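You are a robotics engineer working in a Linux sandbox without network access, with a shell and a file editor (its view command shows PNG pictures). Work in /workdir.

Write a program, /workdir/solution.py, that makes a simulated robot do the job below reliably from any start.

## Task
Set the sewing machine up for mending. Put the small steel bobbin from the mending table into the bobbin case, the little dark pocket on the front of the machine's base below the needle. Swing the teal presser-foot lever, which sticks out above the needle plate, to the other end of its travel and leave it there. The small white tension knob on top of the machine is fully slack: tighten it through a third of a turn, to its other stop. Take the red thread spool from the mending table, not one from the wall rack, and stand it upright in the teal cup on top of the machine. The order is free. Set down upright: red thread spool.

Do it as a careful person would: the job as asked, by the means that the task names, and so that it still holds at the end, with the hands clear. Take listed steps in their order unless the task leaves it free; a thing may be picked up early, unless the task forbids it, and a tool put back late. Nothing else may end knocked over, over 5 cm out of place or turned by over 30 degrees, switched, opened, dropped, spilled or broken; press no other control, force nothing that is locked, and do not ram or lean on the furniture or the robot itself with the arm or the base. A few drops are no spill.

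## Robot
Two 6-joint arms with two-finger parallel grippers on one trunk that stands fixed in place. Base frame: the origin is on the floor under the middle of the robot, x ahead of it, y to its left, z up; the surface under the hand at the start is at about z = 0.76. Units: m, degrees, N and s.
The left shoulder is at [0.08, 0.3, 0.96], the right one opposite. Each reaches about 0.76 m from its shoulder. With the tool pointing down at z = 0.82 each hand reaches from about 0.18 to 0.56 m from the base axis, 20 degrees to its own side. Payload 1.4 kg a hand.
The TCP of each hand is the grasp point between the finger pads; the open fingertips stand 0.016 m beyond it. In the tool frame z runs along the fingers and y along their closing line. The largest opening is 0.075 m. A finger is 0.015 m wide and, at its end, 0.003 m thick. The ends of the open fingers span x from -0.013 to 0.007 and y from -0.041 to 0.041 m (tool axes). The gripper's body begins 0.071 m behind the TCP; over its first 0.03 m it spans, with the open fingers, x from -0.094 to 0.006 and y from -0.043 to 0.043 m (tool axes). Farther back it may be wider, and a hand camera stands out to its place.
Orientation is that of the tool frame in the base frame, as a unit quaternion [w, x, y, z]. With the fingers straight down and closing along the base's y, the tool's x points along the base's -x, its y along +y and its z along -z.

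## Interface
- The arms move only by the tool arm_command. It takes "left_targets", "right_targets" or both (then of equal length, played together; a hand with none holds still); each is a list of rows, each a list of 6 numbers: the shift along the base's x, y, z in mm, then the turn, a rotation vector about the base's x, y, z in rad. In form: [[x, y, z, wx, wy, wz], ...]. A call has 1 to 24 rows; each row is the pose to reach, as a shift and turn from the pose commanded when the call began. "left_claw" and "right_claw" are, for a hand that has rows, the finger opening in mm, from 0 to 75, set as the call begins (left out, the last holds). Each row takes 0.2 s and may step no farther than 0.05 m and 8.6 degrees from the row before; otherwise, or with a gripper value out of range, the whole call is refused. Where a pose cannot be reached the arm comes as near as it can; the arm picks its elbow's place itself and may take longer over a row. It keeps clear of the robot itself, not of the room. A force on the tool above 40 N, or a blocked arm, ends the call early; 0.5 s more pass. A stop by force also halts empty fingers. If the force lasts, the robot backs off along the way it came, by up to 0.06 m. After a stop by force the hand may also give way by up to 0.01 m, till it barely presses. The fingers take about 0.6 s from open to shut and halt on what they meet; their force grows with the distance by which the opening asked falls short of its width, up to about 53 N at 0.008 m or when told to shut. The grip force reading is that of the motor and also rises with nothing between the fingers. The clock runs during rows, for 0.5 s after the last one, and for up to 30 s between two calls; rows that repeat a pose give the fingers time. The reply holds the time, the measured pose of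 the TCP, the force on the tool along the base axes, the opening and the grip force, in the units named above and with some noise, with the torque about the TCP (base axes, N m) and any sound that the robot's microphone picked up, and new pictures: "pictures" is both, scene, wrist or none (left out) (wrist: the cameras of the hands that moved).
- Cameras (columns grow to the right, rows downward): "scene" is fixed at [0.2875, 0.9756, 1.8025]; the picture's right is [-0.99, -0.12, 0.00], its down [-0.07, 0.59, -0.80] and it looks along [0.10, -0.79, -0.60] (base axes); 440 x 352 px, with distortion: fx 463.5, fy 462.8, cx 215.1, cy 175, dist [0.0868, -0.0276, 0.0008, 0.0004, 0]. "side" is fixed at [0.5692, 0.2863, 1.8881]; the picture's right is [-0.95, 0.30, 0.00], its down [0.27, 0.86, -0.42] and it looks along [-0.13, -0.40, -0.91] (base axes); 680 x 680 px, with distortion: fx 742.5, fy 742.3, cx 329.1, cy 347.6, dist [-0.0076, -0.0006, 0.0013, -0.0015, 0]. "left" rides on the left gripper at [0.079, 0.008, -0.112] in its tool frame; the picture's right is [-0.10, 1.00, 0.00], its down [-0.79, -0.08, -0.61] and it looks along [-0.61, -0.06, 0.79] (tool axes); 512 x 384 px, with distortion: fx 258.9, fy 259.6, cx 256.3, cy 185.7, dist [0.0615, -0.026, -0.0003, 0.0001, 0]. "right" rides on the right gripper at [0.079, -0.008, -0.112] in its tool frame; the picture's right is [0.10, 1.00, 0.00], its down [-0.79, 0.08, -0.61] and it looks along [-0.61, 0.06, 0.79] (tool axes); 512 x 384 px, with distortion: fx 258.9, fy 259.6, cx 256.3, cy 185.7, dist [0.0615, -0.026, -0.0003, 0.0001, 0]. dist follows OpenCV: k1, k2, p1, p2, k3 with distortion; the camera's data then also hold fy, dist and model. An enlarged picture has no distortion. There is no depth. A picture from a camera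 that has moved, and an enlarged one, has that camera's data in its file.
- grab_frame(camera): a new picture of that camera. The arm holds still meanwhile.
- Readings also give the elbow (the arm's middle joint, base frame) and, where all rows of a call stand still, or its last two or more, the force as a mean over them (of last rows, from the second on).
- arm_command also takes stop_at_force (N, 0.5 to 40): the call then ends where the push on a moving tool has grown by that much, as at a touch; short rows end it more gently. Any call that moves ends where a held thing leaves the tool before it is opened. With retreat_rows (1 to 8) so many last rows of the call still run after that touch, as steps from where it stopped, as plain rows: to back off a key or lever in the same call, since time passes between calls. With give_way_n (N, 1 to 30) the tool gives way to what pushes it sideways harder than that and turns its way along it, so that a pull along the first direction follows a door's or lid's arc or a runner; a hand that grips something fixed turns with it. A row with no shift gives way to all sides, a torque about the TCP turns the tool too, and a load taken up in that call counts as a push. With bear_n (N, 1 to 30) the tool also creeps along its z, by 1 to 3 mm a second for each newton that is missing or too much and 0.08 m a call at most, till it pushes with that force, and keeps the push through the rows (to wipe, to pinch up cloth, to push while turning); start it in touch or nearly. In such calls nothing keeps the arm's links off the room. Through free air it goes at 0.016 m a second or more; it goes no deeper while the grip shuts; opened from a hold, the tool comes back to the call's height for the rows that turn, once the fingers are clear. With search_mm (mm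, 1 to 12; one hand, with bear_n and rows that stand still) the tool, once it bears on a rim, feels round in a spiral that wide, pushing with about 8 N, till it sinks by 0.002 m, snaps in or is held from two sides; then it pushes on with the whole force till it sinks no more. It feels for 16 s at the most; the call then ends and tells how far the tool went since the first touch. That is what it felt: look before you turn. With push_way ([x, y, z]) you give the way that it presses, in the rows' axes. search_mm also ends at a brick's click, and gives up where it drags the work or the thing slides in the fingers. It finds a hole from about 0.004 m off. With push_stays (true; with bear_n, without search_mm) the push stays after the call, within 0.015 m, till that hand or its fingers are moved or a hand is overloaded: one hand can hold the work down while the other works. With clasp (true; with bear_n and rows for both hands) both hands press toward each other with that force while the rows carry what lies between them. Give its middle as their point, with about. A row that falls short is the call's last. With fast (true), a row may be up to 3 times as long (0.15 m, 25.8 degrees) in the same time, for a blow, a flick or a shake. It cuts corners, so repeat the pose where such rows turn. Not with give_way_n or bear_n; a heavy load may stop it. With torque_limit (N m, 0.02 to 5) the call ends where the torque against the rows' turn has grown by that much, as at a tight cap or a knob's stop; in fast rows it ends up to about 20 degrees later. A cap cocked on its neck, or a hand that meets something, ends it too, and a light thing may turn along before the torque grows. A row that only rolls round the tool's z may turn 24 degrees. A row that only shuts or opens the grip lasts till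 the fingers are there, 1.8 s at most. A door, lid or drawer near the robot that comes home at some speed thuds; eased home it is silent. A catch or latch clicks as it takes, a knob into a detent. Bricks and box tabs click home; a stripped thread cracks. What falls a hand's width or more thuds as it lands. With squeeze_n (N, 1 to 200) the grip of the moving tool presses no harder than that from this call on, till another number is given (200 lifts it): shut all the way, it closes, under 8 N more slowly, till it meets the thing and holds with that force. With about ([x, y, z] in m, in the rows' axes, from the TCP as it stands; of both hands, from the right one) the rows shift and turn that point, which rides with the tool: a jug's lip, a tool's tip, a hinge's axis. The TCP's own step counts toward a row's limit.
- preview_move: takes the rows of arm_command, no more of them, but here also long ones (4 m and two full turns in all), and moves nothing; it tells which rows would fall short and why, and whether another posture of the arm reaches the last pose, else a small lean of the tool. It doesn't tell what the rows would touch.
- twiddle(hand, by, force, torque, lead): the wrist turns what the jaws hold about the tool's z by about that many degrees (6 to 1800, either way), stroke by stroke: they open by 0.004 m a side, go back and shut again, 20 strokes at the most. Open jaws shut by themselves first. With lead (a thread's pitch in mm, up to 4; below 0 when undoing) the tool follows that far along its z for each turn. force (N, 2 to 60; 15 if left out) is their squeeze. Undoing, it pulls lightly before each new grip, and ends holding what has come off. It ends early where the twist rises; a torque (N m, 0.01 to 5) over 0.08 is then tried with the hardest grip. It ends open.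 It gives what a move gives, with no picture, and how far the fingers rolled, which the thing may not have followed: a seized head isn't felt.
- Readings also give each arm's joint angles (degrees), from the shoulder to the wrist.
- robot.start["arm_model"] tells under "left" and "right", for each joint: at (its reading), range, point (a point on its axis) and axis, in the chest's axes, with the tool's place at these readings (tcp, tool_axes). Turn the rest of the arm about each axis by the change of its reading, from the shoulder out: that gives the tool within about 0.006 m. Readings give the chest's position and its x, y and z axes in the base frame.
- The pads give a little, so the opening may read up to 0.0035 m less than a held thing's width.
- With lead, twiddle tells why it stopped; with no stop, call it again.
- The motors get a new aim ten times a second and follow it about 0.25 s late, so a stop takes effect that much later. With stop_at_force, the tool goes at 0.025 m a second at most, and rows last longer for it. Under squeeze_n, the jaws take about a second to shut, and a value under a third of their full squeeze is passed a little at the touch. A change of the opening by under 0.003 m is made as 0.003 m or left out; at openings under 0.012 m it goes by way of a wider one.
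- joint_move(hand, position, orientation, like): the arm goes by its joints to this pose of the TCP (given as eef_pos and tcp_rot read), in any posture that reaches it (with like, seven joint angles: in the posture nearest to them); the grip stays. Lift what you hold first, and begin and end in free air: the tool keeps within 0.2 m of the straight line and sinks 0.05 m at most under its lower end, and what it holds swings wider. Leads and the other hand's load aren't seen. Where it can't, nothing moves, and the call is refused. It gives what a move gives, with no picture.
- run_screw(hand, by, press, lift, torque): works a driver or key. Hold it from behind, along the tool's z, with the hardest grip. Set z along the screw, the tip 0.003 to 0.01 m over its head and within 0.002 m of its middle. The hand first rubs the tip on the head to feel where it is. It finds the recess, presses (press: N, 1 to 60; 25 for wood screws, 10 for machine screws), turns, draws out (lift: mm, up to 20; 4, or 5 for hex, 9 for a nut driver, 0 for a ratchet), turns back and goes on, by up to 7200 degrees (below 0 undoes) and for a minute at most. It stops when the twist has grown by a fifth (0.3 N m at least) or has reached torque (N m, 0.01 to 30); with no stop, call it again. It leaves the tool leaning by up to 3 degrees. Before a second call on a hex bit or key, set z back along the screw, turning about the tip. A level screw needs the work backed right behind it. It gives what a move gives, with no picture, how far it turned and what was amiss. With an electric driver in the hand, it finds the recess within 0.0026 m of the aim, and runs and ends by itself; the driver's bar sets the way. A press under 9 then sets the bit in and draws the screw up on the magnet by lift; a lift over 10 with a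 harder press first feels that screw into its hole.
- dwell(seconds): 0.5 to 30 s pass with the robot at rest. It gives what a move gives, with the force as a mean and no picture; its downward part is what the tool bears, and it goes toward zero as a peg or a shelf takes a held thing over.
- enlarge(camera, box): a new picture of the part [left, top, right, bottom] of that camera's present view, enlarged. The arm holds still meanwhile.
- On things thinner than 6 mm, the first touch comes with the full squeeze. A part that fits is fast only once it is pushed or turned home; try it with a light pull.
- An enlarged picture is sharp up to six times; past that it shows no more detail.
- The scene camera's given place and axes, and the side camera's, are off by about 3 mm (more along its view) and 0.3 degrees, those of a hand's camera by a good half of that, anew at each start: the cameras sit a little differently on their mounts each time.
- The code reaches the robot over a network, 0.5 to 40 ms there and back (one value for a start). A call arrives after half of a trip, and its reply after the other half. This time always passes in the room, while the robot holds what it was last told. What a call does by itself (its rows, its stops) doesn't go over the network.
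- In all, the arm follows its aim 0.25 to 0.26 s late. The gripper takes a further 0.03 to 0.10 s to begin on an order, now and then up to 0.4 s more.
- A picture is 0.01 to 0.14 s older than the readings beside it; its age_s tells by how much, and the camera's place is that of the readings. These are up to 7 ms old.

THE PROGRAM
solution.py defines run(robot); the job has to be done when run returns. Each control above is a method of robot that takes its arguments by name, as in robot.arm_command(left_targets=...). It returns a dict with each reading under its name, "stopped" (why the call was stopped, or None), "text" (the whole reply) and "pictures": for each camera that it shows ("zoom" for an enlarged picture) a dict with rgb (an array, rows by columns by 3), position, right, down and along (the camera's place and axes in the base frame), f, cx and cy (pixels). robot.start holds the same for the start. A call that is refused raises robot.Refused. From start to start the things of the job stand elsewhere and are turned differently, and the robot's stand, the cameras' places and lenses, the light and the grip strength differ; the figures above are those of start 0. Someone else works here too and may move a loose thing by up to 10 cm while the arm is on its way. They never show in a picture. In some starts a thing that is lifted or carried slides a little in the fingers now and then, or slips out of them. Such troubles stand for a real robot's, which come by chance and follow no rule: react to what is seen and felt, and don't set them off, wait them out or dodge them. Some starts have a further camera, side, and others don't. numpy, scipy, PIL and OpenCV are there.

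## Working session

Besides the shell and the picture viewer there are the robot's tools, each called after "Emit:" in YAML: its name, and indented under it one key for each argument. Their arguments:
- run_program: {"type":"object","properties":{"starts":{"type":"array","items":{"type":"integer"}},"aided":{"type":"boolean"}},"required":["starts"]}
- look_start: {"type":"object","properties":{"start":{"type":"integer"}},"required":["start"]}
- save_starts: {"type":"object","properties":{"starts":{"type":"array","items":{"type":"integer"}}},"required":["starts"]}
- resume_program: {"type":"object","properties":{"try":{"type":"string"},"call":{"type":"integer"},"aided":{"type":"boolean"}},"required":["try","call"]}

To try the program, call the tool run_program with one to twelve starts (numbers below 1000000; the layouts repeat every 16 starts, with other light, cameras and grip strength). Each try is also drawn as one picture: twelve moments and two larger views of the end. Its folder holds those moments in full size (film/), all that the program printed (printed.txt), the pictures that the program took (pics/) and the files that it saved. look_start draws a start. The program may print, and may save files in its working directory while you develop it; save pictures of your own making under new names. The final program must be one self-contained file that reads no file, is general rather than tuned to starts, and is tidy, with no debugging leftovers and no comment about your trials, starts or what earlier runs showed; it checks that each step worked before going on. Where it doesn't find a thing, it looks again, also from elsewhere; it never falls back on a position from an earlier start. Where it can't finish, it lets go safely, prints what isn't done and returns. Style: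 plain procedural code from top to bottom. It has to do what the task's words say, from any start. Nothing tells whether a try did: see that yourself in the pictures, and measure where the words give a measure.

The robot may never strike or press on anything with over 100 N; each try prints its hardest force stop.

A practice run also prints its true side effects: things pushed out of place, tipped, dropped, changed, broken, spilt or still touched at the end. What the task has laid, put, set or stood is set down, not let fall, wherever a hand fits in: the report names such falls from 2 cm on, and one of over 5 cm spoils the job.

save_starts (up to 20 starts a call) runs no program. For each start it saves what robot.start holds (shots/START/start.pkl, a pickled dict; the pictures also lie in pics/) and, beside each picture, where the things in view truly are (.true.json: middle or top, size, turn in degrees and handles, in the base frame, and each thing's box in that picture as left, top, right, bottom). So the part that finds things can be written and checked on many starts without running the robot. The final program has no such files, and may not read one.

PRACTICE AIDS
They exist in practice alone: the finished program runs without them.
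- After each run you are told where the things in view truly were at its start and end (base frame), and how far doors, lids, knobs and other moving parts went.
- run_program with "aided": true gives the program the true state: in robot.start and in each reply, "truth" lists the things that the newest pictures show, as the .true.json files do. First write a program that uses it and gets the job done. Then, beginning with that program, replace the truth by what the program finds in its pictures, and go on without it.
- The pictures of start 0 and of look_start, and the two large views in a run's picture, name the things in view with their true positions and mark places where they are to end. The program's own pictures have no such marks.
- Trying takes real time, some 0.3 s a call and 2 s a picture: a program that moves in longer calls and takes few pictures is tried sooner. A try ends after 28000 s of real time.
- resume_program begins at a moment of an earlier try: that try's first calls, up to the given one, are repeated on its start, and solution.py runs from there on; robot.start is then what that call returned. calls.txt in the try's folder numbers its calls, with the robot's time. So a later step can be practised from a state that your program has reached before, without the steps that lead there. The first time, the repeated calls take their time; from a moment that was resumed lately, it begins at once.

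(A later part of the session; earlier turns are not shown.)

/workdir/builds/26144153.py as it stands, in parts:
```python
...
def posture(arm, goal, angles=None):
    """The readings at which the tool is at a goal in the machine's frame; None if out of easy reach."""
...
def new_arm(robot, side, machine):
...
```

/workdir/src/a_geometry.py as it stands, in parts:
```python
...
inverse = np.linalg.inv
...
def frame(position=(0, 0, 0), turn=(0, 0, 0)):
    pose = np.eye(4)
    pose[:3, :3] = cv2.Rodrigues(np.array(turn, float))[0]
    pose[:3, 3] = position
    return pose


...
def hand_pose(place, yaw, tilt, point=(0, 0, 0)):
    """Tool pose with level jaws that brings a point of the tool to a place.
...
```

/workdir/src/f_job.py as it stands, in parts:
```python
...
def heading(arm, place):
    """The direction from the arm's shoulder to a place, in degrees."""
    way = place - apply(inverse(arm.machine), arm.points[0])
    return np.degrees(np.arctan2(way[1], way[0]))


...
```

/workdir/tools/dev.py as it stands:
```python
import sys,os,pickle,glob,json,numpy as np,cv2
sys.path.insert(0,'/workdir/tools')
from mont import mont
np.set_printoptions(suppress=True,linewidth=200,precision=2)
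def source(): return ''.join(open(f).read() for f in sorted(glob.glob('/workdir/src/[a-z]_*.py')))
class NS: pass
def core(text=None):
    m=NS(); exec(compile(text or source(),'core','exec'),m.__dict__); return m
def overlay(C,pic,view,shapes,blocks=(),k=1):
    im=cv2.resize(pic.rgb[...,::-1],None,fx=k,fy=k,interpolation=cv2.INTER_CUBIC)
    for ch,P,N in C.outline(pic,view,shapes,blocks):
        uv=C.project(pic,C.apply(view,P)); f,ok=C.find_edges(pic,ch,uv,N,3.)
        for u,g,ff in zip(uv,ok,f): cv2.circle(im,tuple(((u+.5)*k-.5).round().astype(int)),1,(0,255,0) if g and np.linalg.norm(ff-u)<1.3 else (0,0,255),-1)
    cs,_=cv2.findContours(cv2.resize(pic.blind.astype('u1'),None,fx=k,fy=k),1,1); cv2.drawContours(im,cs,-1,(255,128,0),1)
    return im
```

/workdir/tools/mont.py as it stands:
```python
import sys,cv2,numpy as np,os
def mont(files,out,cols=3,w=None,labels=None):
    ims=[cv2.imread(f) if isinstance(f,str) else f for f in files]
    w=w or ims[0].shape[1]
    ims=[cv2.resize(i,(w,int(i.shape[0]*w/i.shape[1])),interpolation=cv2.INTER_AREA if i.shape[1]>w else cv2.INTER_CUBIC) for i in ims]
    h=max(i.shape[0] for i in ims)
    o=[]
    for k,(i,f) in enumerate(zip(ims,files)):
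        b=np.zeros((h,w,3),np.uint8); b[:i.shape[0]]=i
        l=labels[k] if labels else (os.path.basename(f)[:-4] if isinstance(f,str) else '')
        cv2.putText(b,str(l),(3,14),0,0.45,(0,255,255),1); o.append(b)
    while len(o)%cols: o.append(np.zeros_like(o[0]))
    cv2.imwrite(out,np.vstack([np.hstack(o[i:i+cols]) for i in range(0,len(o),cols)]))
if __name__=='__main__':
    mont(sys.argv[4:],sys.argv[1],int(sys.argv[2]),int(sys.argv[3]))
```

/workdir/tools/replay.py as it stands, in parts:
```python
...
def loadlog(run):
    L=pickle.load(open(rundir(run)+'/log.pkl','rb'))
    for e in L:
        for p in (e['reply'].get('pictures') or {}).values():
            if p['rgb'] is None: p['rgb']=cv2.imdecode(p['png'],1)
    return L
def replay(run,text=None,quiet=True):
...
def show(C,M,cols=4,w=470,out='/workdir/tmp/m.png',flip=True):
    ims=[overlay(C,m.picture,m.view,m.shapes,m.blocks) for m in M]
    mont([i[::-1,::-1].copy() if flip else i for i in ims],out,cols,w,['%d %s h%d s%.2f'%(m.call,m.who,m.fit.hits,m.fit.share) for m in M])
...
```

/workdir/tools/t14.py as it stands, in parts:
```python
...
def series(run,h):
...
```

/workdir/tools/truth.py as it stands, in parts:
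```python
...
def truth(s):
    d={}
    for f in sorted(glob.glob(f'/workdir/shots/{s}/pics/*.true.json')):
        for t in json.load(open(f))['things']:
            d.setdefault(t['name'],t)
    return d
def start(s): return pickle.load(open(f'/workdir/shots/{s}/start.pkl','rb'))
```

```bash
cd /workdir && ls runs; ls runs/010_start4 | head -20; cat runs/010_start4/printed.txt | head -80; cat tools/truth.py tools/t14.py tools/t13.py tools/data.py
```

```text
003_start10
004_start10
005_start14
006_start1000
006_start12
006_start21
006_start4
007_start4
008_start4
009_start4
010_start4
calls.txt
film
film.png
log.pkl
pics
printed.txt
solution.py
spool 10.185972136210554 66
  candidate right red spool [-192. -150.    0.] [-184.  -151.4    0. ] 119 0.96
  yaw 6.7284766688308135 (0.024, np.float64(0.02780671764408213), np.float64(-3.2715233311691865))
  track red spool [-184.7 -152. ] 72 0.77 0.4 True
  track red spool [-184.3 -151.9] 134 0.81 2.0 True
  track red spool [-184.1 -151.8] 88 0.55 1.8 True
  settle 0.6095338991211132
  gap 0.028
  load [-184.4 -151.8   -0.3] 0.028
  load [-184.5 -151.8   18.7] 0.028
  load [-162.7 -102.2  340.2] 0.028
  load [ -42.4 -100.8  344.1] 0.028
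  load [ 20.6 -89.4 324.3] 0.028
  settle 3.3344249815215203
  load [ 21.  -89.6 319.1] 0.028
  behind [-0.   0.9  0.5  1.1  0.1 -0.3]
  load [ 22.5 -89.1 309.7] 0.028
  gap 0.048
  lever [ 0.7 -0.1 -0.4  0. ] 18 0.55
  behind [-0.3  0.7 -0.4 -0.1 -0.  -0.1] [ 2.9  2.2 -4.1]
  lever [34.5 -0.1  0.4 -0.3] 41 0.91
  candidate left bobbin [-182.   10.    0.] [-179.1    7.3    0. ] 66 0.64
  yaw -44.12764268384542 (0.025, np.float64(0.05634892131894271), np.float64(-44.12764268384542))
  track bobbin [-179.1    5.3] 112 0.66 0.4 True
  track bobbin [-179.1    5.2] 109 0.61 0.3 True
  track bobbin [-179.1    5. ] 95 0.62 1.0 True
  settle 0.30884744875919223
  gap 0.019
  load [-178.7    5.6    0.1] 0.019
  load [-179.2    4.4   17.9] 0.019
  load [-167.1  150.3   76.4] 0.0189
  load [-163.6  148.8   78.7] 0.0189
  load [-104.5  146.5   59.6] 0.0189
  settle 0.8023928463499634
  load [-105.   146.1   52.3] 0.0189
  behind [ 0.1 -0.1  0.1  0.1  0.2  0.1]
  load [-104.5  146.    38.6] 0.0189
  gap 0.0192
import json,glob,pickle,numpy as np
def truth(s):
    d={}
    for f in sorted(glob.glob(f'/workdir/shots/{s}/pics/*.true.json')):
        for t in json.load(open(f))['things']:
            d.setdefault(t['name'],t)
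    return d
def start(s): return pickle.load(open(f'/workdir/shots/{s}/start.pkl','rb'))
from replay import *
C=core()
def series(run,h):
    L=loadlog(run); arm=C.new_arm(C.Record(start=L[0]['reply']),h,np.eye(4)); cmd=arm.read_pose; out=[]; qc=arm.angles
    for i,e in enumerate(L):
        if e['name']=='arm_command' and h+'_targets' in e['args']:
            R=np.array(e['args'][h+'_targets']); q0=arm.angles; C.take_readings(arm,e['reply']); path=[qc]
            for r in R: path.append(C.solve(arm,lambda q:C.chain(arm,q)[0],C.shifted(cmd,r[:3]/1000,r[3:]),path[-1]))
            cmd=C.shifted(cmd,R[-1,:3]/1000,R[-1,3:]); qc=path[-1]
            out.append((i,np.degrees(q0),np.degrees(arm.angles),np.degrees(path),e['reply'][h+'_force']))
    return out
if __name__=='__main__':
  for i,q0,q,path,F in series('010_start4','right'):
    if 36<i<52: print(i,'q',q[1:4].round(0),'dcmd',path[-1]-path[0],'dq',q-q0,'lag',path[-1]-q)
  import itertools
  for run,h in(('008','right'),('009','right'),('009','left'),('010','left')):
    S=series(run,h); row=[]
    for j in range(6):
        for s in(-1,1):
            big=[p[-1,j]-q[j] for i,q0,q,p,F in S if s*(p[-1,j]-p[max(-4,-len(p)),j])>1.5 and s*(q-q0)[j]>2]
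            small=[p[-1,j]-q[j] for i,q0,q,p,F in S if 0.1<s*(q-q0)[j]<1.5]
            row.append('J%d%s %.2f±%.2f(%d) small %.2f±%.2f(%d)'%(j+1,'-+'[s>0],np.mean(big or 0),np.std(big or 0),len(big),np.mean(small or 0),np.std(small or 0),len(small)))
    print(run,h); print('\n'.join('   '+a+' | '+b for a,b in zip(row[::2],row[1::2])))
from replay import *
from scipy.optimize import least_squares
C0,L,M=replay('009_start4'); C=core()
T={t['name']:t for t in L[0]['reply']['truth']}; O=np.array(T['sewing machine tension dial']['pivot'])-C.KNOB
def spool(p): return [("red",C.prism(2,p[0],p[1],C.circle(0,0,p[2]))),("plain",C.prism(2,p[1],p[3],C.circle(0,0,p[4]))),("plain",C.prism(2,p[5],p[0],C.circle(0,0,p[4])))]
def bobbin(p): return [("plain",C.solid(2,(p[0],C.circle(0,0,p[1])))),("dark",C.solid(2,(p[0],C.circle(0,0,p[2])))),("plain",C.prism(2,p[3],p[0]-.5,C.circle(0,0,p[4])))]
ims=[]
for name,mk,p0,S in(('red thread spool',spool,[3,52,13.5,55,14.8,0.],C0.SPOOL.shapes),('wound bobbin',bobbin,[11.5,10.3,2.7,.5,9.3],C0.BOBBIN.shapes)):
    ms=[m for m in M if m.shapes is S and m.picture.rgb.shape[0]==384]; P=np.r_[np.array(T[name]['centre'][:2])-O[:2],0]
    p=np.array(p0); n=len(p); views=[m.view@C.frame(P-np.r_[(m.fit.values[27:29] if len(m.fit.values)>3 else m.fit.values[:2]),0]) for m in ms]
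    off=np.zeros((len(ms),3))
    for reach in(10,6,4,3,3):
        rows=[];rhs=[]
        for i,(m,v) in enumerate(zip(ms,views)):
            sh=mk(p); bl=C.faces(b for _,b in sh if np.ptp(b[:,2])>0); v=v@C.frame(off[i]/1000)
            for k,s in enumerate(sh):
                for ch,Q,N in C.outline(m.picture,v,[s],bl):
                    uv=C.project(m.picture,C.apply(v,Q)); f,ok=C.find_edges(m.picture,ch,uv,N,reach); r=((f-uv)*N).sum(1); w=ok/(1+(3*r/reach)**2)
                    W=np.linalg.pinv(np.c_[s[1],np.ones(len(s[1]))]); J=np.zeros((len(Q),n+3*len(ms)))
                    for a in range(n):
                        d=(mk(p+np.eye(n)[a]*.1)[k][1]-s[1]); dQ=np.c_[Q,np.ones(len(Q))]@W@d
                        J[:,a]=((C.project(m.picture,C.apply(v,Q+dQ))-uv)*N).sum(1)/.1
                    for a in range(3): J[:,n+3*i+a]=((C.project(m.picture,C.apply(v,Q+np.eye(3)[a]*1e-4))-uv)*N).sum(1)/.1
                    rows.append(J*w[:,None]); rhs.append(r*w)
        pr=np.r_[[.5]*n,[1/.5]*off.size]; A=np.vstack(rows+[np.diag(pr)]); b=np.concatenate(rhs+[-pr*np.r_[p-p0,off.ravel()]])
        d=np.linalg.lstsq(A,b,rcond=None)[0]; p=p+d[:n]; off+=d[n:].reshape(-1,3)
    print(name,p,off.tolist().__len__(),off)
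    for m,v,o in list(zip(ms,views,off))[:3]:
        sh=mk(p); ims.append(overlay(C,m.picture,v@C.frame(o/1000),sh,C.faces(b for _,b in sh if np.ptp(b[:,2])>0))[::-1,::-1].copy())
mont(ims,'../tmp/m.png',3,512)
import pickle,numpy as np,cv2,glob
from scipy.spatial.transform import Rotation as Rot
def load(run):
    L=pickle.load(open(glob.glob(f'/workdir/runs/{run}*/log.pkl')[0],'rb'))
    T={t['name']:t for t in L[0]['reply'].get('truth',[])}
    O=np.array(T['sewing machine tension dial']['pivot'])-[0.01,0.06,0.29] if T else None
    V=[]
    for e in L:
        for n,c in e['reply'].get('pictures',{}).items():
            cam=e['args']['camera'] if n=='zoom' else n
            V.append(dict(c,cam=cam,zoom=n=='zoom',tag=e['tag'],state=e['state'],O=O,run=run))
    return V,T,L
def projn(c,P):
    d=np.asarray(P)-c['position']; z=d@c['along']
    x=d@c['right']/z; y=d@c['down']/z
    k=c.get('dist',[0]*5); r2=x*x+y*y; s=1+k[0]*r2+k[1]*r2*r2
    xd=x*s+2*k[2]*x*y+k[3]*(r2+2*x*x); yd=y*s+k[2]*(r2+2*y*y)+2*k[3]*x*y
    return np.stack([c['cx']+c['f']*xd,c['cy']+c.get('fy',c['f'])*yd],-1),z
def ortho(c,axis,val,a,b,res=0.0005,grid=0.02):
    A=np.arange(a[1],a[0],-res); B=np.arange(b[1],b[0],-res); AA,BB=np.meshgrid(A,B); V=np.full_like(AA,val)
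    P=np.stack([V,AA,BB],-1) if axis=='x' else np.stack([BB,AA,V],-1)
    uv,z=projn(c,P+c['O'])
    im=cv2.remap(c['rgb'],uv[...,0].astype('f4'),uv[...,1].astype('f4'),cv2.INTER_CUBIC)[...,::-1].copy()
    for g in np.arange(np.ceil(a[0]/grid)*grid,a[1],grid):
        u=int(round((a[1]-g)/res)); cv2.putText(im,'%d'%round(g*1000),(u-10,12),0,0.35,(0,255,255),1)
        for h in np.arange(np.ceil(b[0]/grid)*grid,b[1],grid):
            v=int(round((b[1]-h)/res)); cv2.circle(im,(u,v),1,(0,0,255),-1)
    for h in np.arange(np.ceil(b[0]/grid)*grid,b[1],grid):
        cv2.putText(im,'%d'%round(h*1000),(0,int(round((b[1]-h)/res))+4),0,0.35,(0,255,255),1)
    return im
```

View /workdir/start0/pics/000_side.png

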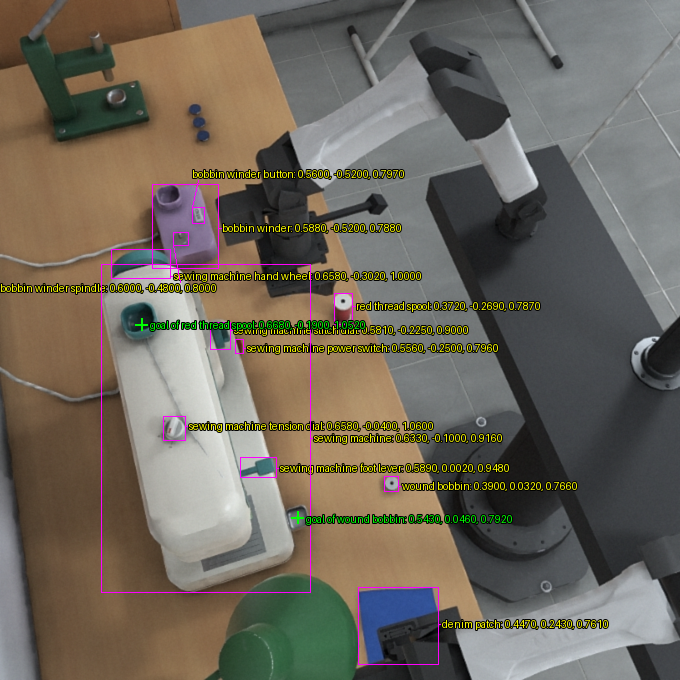

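```bash
cd /workdir/tools && cat > t15.py <<'EOF'
from replay import *
C,L,M=replay('010_start4')
for m in M:
    if 28<m.call<60: print(m.call,m.who,m.picture.rgb.shape,round(m.picture.focal[0]),m.fit.hits,round(m.fit.share,2),round(m.fit.surprise,1))
for i,e in enumerate(L):
    if 30<i<56 and e['reply'].get('truth'):
        T={t['name']:t for t in e['reply']['truth']}
        if 'red thread spool' in T:
            O=np.array({t['name']:t for t in L[0]['reply']['truth']}['sewing machine tension dial']['pivot'])-C.KNOB
            t=T['red thread spool']; print(i,e['name'],(np.array(t['centre'])-O)*1000,t.get('tilt'),t.get('yaw'))
show(C,[m for m in M if 36<m.call<52][:9],3,600)
EOF
python3 t15.py
```

```text
31 find_machine (384, 512, 3) 259 108 0.72 0.5
32 find_machine (384, 512, 3) 508 61 0.68 1.9
34 find_machine (384, 512, 3) 259 112 0.73 0.5
35 find_machine (384, 512, 3) 508 64 0.55 1.8
38 find_machine (384, 512, 3) 259 72 0.86 1.3
39 find_machine (384, 512, 3) 508 40 0.73 2.2
41 find_machine (384, 512, 3) 259 24 0.75 1.1
42 find_machine (384, 512, 3) 508 34 0.97 0.3
44 find_machine (384, 512, 3) 259 27 0.69 0.7
45 find_machine (384, 512, 3) 506 41 0.79 0.5
52 find_machine (384, 512, 3) 259 26 0.76 0.7
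53 find_machine (384, 512, 3) 506 22 0.58 0.6
55 find_machine (384, 512, 3) 259 18 0.58 0.4
56 find_machine (384, 512, 3) 508 18 0.29 0.7
31 grab_frame [-185. -152.   28.] 0 27.0
32 enlarge [-185. -152.   28.] 0 27.0
33 arm_command [-185. -152.   47.] 0 27.0
34 grab_frame [-185. -152.   47.] 0 27.0
35 enlarge [-185. -152.   47.] 0 27.0
36 arm_command [-183. -152.  107.] 0 27.0
37 arm_command [-162. -101.  369.] 4 40.0
38 grab_frame [-162. -101.  369.] 4 40.0
39 enlarge [-162. -101.  369.] 4 40.0
40 arm_command [ -41. -100.  372.] 5 40.0
41 grab_frame [ -41. -100.  372.] 5 40.0
42 enlarge [ -41. -100.  372.] 5 40.0
43 arm_command [ 21. -89. 352.] 4 40.0
44 grab_frame [ 21. -89. 352.] 4 40.0
45 enlarge [ 21. -89. 352.] 4 40.0
46 arm_command [ 21. -89. 338.] 3 40.0
47 arm_command [ 22. -90. 343.] 3 40.0
48 arm_command [ 20. -90. 348.] 3 40.0
49 arm_command [ 22. -89. 347.] 4 40.0
50 arm_command [ 21. -89. 342.] 3 40.0
51 arm_command [ 22. -89. 347.] 4 40.0
52 grab_frame [ 22. -89. 347.] 4 40.0
53 enlarge [ 22. -89. 347.] 4 40.0
54 arm_command [ 22. -89. 338.] 7 40.0
55 grab_frame [ 22. -89. 338.] 7 40.0
```

View /workdir/tmp/m.png

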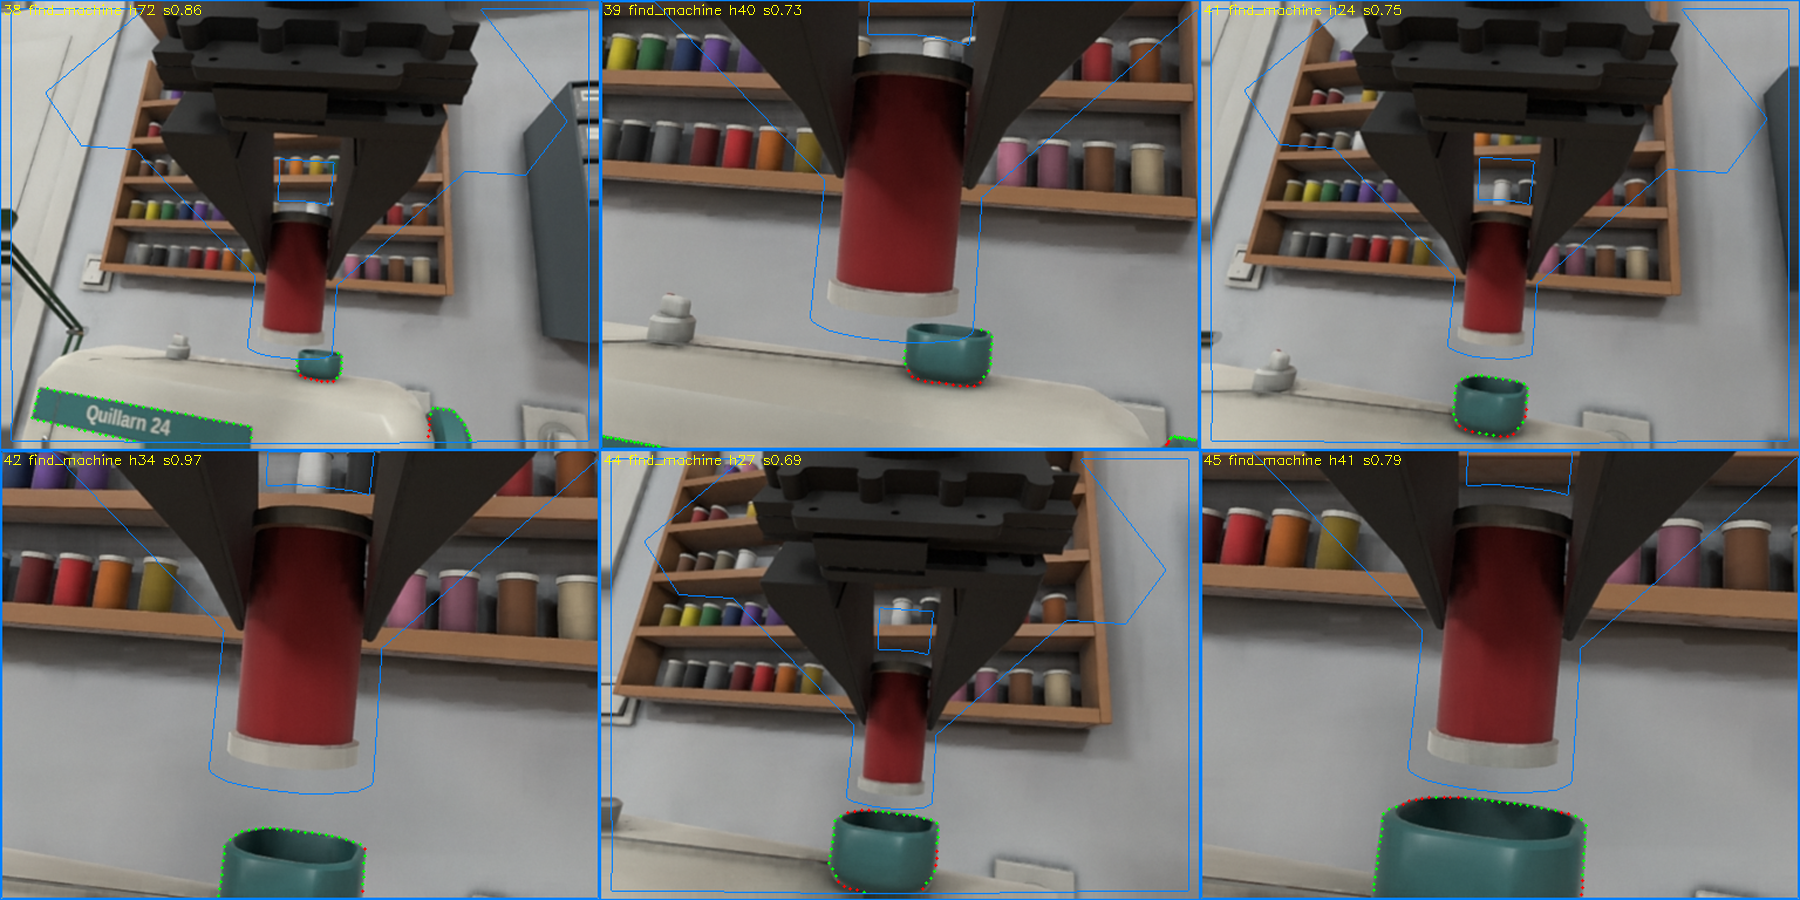

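```bash
cd /workdir/tools && cat > t16.py <<'EOF'
from t14 import *
L=loadlog('010_start4')
prev=None
for i,q0,q,path,F in series('010_start4','right'):
    raw=np.array(L[i]['reply']['right_joint angles'])[[0,1,3,4,5,6]]
    if 36<i<58: print(i,'raw',raw,'q-raw',q-raw,'\n   dcmd',path[-1]-path[0],'dq',q-q0,'lag',path[-1]-q,'t',L[i]['reply']['time'], len(path)-1)
print(L[46]['reply']['text'][:900])
print({t['name']:t for t in L[0]['reply']['truth']}['red thread spool'])
print(L[0]['reply']['arm_model']['right'])
EOF
python3 t16.py
```

```text
37 raw [13.8 -5.7 96.6 25.2 93.2  3.9] q-raw [-0.1   0.    0.01  0.06 -0.13 -0.08] 
   dcmd [  3.26 -12.59 -47.92  56.06  -9.26  -5.42] dq [  2.9  -13.68 -47.26  55.53  -9.38  -5.15] lag [ 0.34  0.49 -0.96  0.65  0.14 -0.2 ] t 41.1 12
40 raw [ 9.8 21.3 65.1 29.3 90.   2. ] q-raw [ 0.01 -0.04  0.03  0.06 -0.04 -0.01] 
   dcmd [ -4.23  27.53 -31.72   3.86  -3.44  -1.93] dq [ -3.89  26.96 -31.48   4.09  -3.12  -1.83] lag [ 0.    1.06 -1.2   0.41 -0.18 -0.29] t 43.0 6
43 raw [ 9.8 39.3 41.8 34.6 90.   2. ] q-raw [ 0.02  0.04 -0.19  0.19 -0.03 -0.  ] 
   dcmd [ -0.03  17.35 -22.41   5.02  -0.06   0.35] dq [  0.01  18.08 -23.52   5.44   0.01   0.  ] lag [-0.04  0.33 -0.09 -0.01 -0.26  0.05] t 45.1 7
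46 raw [ 9.8 39.8 42.6 35.  90.   2. ] q-raw [ 0.04 -0.03  0.12  0.02 -0.07 -0.02] 
   dcmd [ 0.01  0.55  0.94  0.51  0.21 -0.01] dq [ 0.03  0.43  1.1   0.22 -0.04 -0.01] lag [-0.05  0.44 -0.26  0.28 -0.01  0.05] t 46.4 3
47 raw [ 9.8 39.8 41.8 35.1 90.   2. ] q-raw [-0.06 -0.08  0.3  -0.18 -0.05 -0.02] 
   dcmd [-0.17 -1.34 -0.64 -0.94 -0.02  0.  ] dq [-0.1  -0.05 -0.62 -0.09  0.02 -0.  ] lag [-0.12 -0.85 -0.28 -0.57 -0.05  0.06] t 47.5 3
48 raw [ 9.8 39.6 41.1 36.  89.7  1.9] q-raw [-0.01 -0.07  0.22 -0.03 -0.04  0.03] 
   dcmd [ 0.16  0.05  0.12  0.9  -0.28  0.01] dq [ 0.04 -0.19 -0.78  1.05 -0.29 -0.05] lag [ 0.   -0.61  0.62 -0.72 -0.04  0.11] t 48.7 3
49 raw [ 9.8 39.7 41.6 35.  89.7  1.9] q-raw [-0.05  0.06 -0.18  0.23  0.01  0.08] 
   dcmd [ 0.01  1.39 -0.12 -0.35  0.42 -0.02] dq [-0.04  0.23  0.1  -0.74  0.05  0.05] lag [ 0.05  0.55  0.41 -0.32  0.33  0.05] t 49.8 3
50 raw [ 9.8 39.9 41.9 35.3 89.8  1.9] q-raw [ 0.04 -0.15  0.33 -0.19 -0.01  0.01] 
   dcmd [-0.01  0.06  0.04  0.45 -0.18  0.02] dq [ 0.09 -0.02  0.81 -0.12  0.08 -0.07] lag [-0.04  0.63 -0.36  0.25  0.07  0.13] t 51.0 3
51 raw [ 9.8 39.9 41.  35.4 89.8  1.9] q-raw [-0.02 -0.17  0.51 -0.38 -0.12 -0.02] 
   dcmd [ 0.03 -1.46 -0.19 -0.79  0.05 -0.02] dq [-0.06 -0.02 -0.72 -0.09 -0.11 -0.03] lag [ 0.04 -0.81  0.17 -0.45  0.23  0.14] t 52.1 3
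54 raw [ 9.8 34.4 55.6 23.1 89.9  2.2] q-raw [-0.01 -0.11  0.18 -0.1  -0.18  0.08] 
   dcmd [  0.    -4.46  14.65 -10.91   0.17   0.32] dq [  0.01  -5.44  14.28 -12.03   0.04   0.4 ] lag [0.03 0.18 0.54 0.67 0.36 0.06] t 55.0 11
57 raw [ 9.8 34.4 55.7 23.5 89.8  2.2] q-raw [-0.03 -0.05  0.06  0.03 -0.03  0.05] 
   dcmd [0. 0. 0. 0. 0. 0.] dq [-0.03  0.06 -0.02  0.54  0.04 -0.03] lag [0.05 0.12 0.56 0.13 0.32 0.09] t 57.3 7
time: 46.4
left_eef_pos: [0.3473, 0.307, 0.9931]
left_tcp_rot: [0.132, 0.04, 0.99, 0.022]
left_force: [-0.7, 0.2, -1.2]
left_moment: [0.01, -0.05, 0.04]
left_finger_gap: 0.075
left_grasp_force: 0.0
left_joint angles: [0.4, -1.2, 0.0, 102.2, 63.8, 91.9, -4.5]
left_elbow: [0.0743, 0.3, 1.224]
right_eef_pos: [0.6676, -0.1928, 1.1045]
right_tcp_rot: [0.516, -0.059, 0.853, 0.054]
right_force: [-2.9, 0.0, -2.2]
right_moment: [0.02, -0.05, -0.01]
right_finger_gap: 0.028
right_grasp_force: 26.1
right_joint angles: [9.8, 39.8, 0.0, 42.6, 35.0, 90.0, 2.0]
right_elbow: [0.246, -0.2678, 1.1631]
right joints allow a turn about the tool's z of: [110.0, -120.0]
chest position: [0.0002, 0.0, 0.9601]
chest axes: [[1.0, 0.0, 0.0], [0.0, 1.0, 0.0], [0.0, 0.0, 1.0]]
{'name': 'red thread spool', 'centre': [0.463, -0.252, 0.787], 'size': [0.03, 0.03, 0.055], 'yaw': 27.0, 'tilt': 0, 'foot_top_z': [0.76, 0.815]}
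{'at': [0.32, 26.79, 0.0, 93.3, 59.99, 90.4, -0.29], 'range': [[-148.0, 173.0], [-88.0, 118.0], [0.0, 0.0], [2.0, 175.0], [-88.0, 88.0], [2.0, 178.0], [-118.0, 118.0]], 'point': [[0.06, -0.3, -0.0409], [0.08, -0.2999, 0.0], [0.08, -0.2999, 0.0], [0.199, -0.2992, 0.2357], [0.441, -0.2978, 0.1647], [0.4804, -0.2976, 0.0907], [0.4409, -0.2981, 0.0554]], 'axis': [[0.0, 0.0, 1.0], [-0.0057, 1.0, 0.0], [0.0, 0.0, 0.0], [-0.0057, 1.0, 0.0], [-0.0057, 1.0, 0.0], [-1.0, -0.0057, 0.0013], [-0.0013, -0.007, -1.0]], 'slides': [False, False, False, False, False, False, False], 'tcp': [0.3967, -0.2995, -0.0755], 'tool_axes': [[-0.9999, -0.0108, 0.0014], [-0.0108, 0.9999, -0.007], [-0.0013, -0.007, -1.0]]}
```

```bash
cd /workdir/tools && cat > t17.py <<'EOF'
from dev import *
from truth import *
C=core()
for s in range(16):
    T=truth(s); O=np.array(T['sewing machine tension dial']['pivot'])-C.KNOB
    arm=C.new_arm(C.Record(start=start(s)),'right',C.frame(O)); yaw=C.heading(arm,C.CUP_FLOOR)
    foot=(C.inverse(C.hand_pose((0,0,.043),0,60,(0,0,0.003))))[:3,3]
    row=[]
    for h in(0.03,0.045):
      for tilt in(60,64,68,72,76):
        q=C.posture(arm,C.hand_pose(C.CUP_FLOOR+h*C.UP,yaw,tilt,foot)); row.append('%3.0f'%np.degrees(q[2]) if q is not None else ' --')
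      row.append('|')
    sp=np.array(T['red thread spool']['centre'])-O
    print(s,O[:2],round(yaw),' '.join(row),(sp[:2]*1000).round(), 'side' in start(s)['pictures'])
EOF
python3 t17.py
```

```text
0 [ 0.65 -0.1 ] 10  --  41  55  65  73 |  --  31  49  60  69 | [-276. -169.] True
1 [ 0.65 -0.1 ] 10  --  41  55  65  73 |  --  31  49  60  69 | [-201. -116.] True
2 [ 0.65 -0.1 ] 10  --  41  55  65  73 |  --  30  48  60  69 | [-261. -108.] True
3 [0.65 0.  ] 19  --  --  40  54  64 |  --  --  29  47  59 | [-171. -134.] True
4 [ 0.65 -0.1 ] 10  --  41  55  65  73 |  --  31  49  60  69 | [-185. -152.] True
5 [ 0.6  -0.05] 16  48  60  70  78  85 |  40  54  65  74  81 | [-303.  -63.] True
6 [ 0.65 -0.05] 15  --  32  49  60  69 |  --  --  42  55  65 | [-201.  -61.] True
7 [ 0.6  -0.05] 16  48  60  70  78  85 |  40  54  65  74  81 | [-279.  -80.] True
8 [ 0.6  -0.05] 16  48  60  70  78  85 |  40  54  65  74  81 | [-167. -152.] True
9 [ 0.65 -0.05] 15  --  32  49  61  70 |  --  --  42  55  65 | [-195.  -71.] True
10 [ 0.65 -0.1 ] 10  --  41  55  65  73 |  --  31  48  60  69 | [-199.  -45.] True
11 [0.6 0. ] 21  38  53  64  73  80 |  --  46  59  68  76 | [-289. -129.] True
12 [0.65 0.  ] 19  --  --  40  54  64 |  --  --  29  48  59 | [-260. -142.] True
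13 [0.65 0.05] 23  --  --  --  43  56 |  --  --  --  35  50 | [-260. -182.] True
14 [ 0.65 -0.05] 15  --  32  49  60  69 |  --  --  42  55  65 | [-156.   32.] True
15 [ 0.7 -0.1] 9  --  --  --  39  52 |  --  --  --  28  47 | [-201.   82.] True
```

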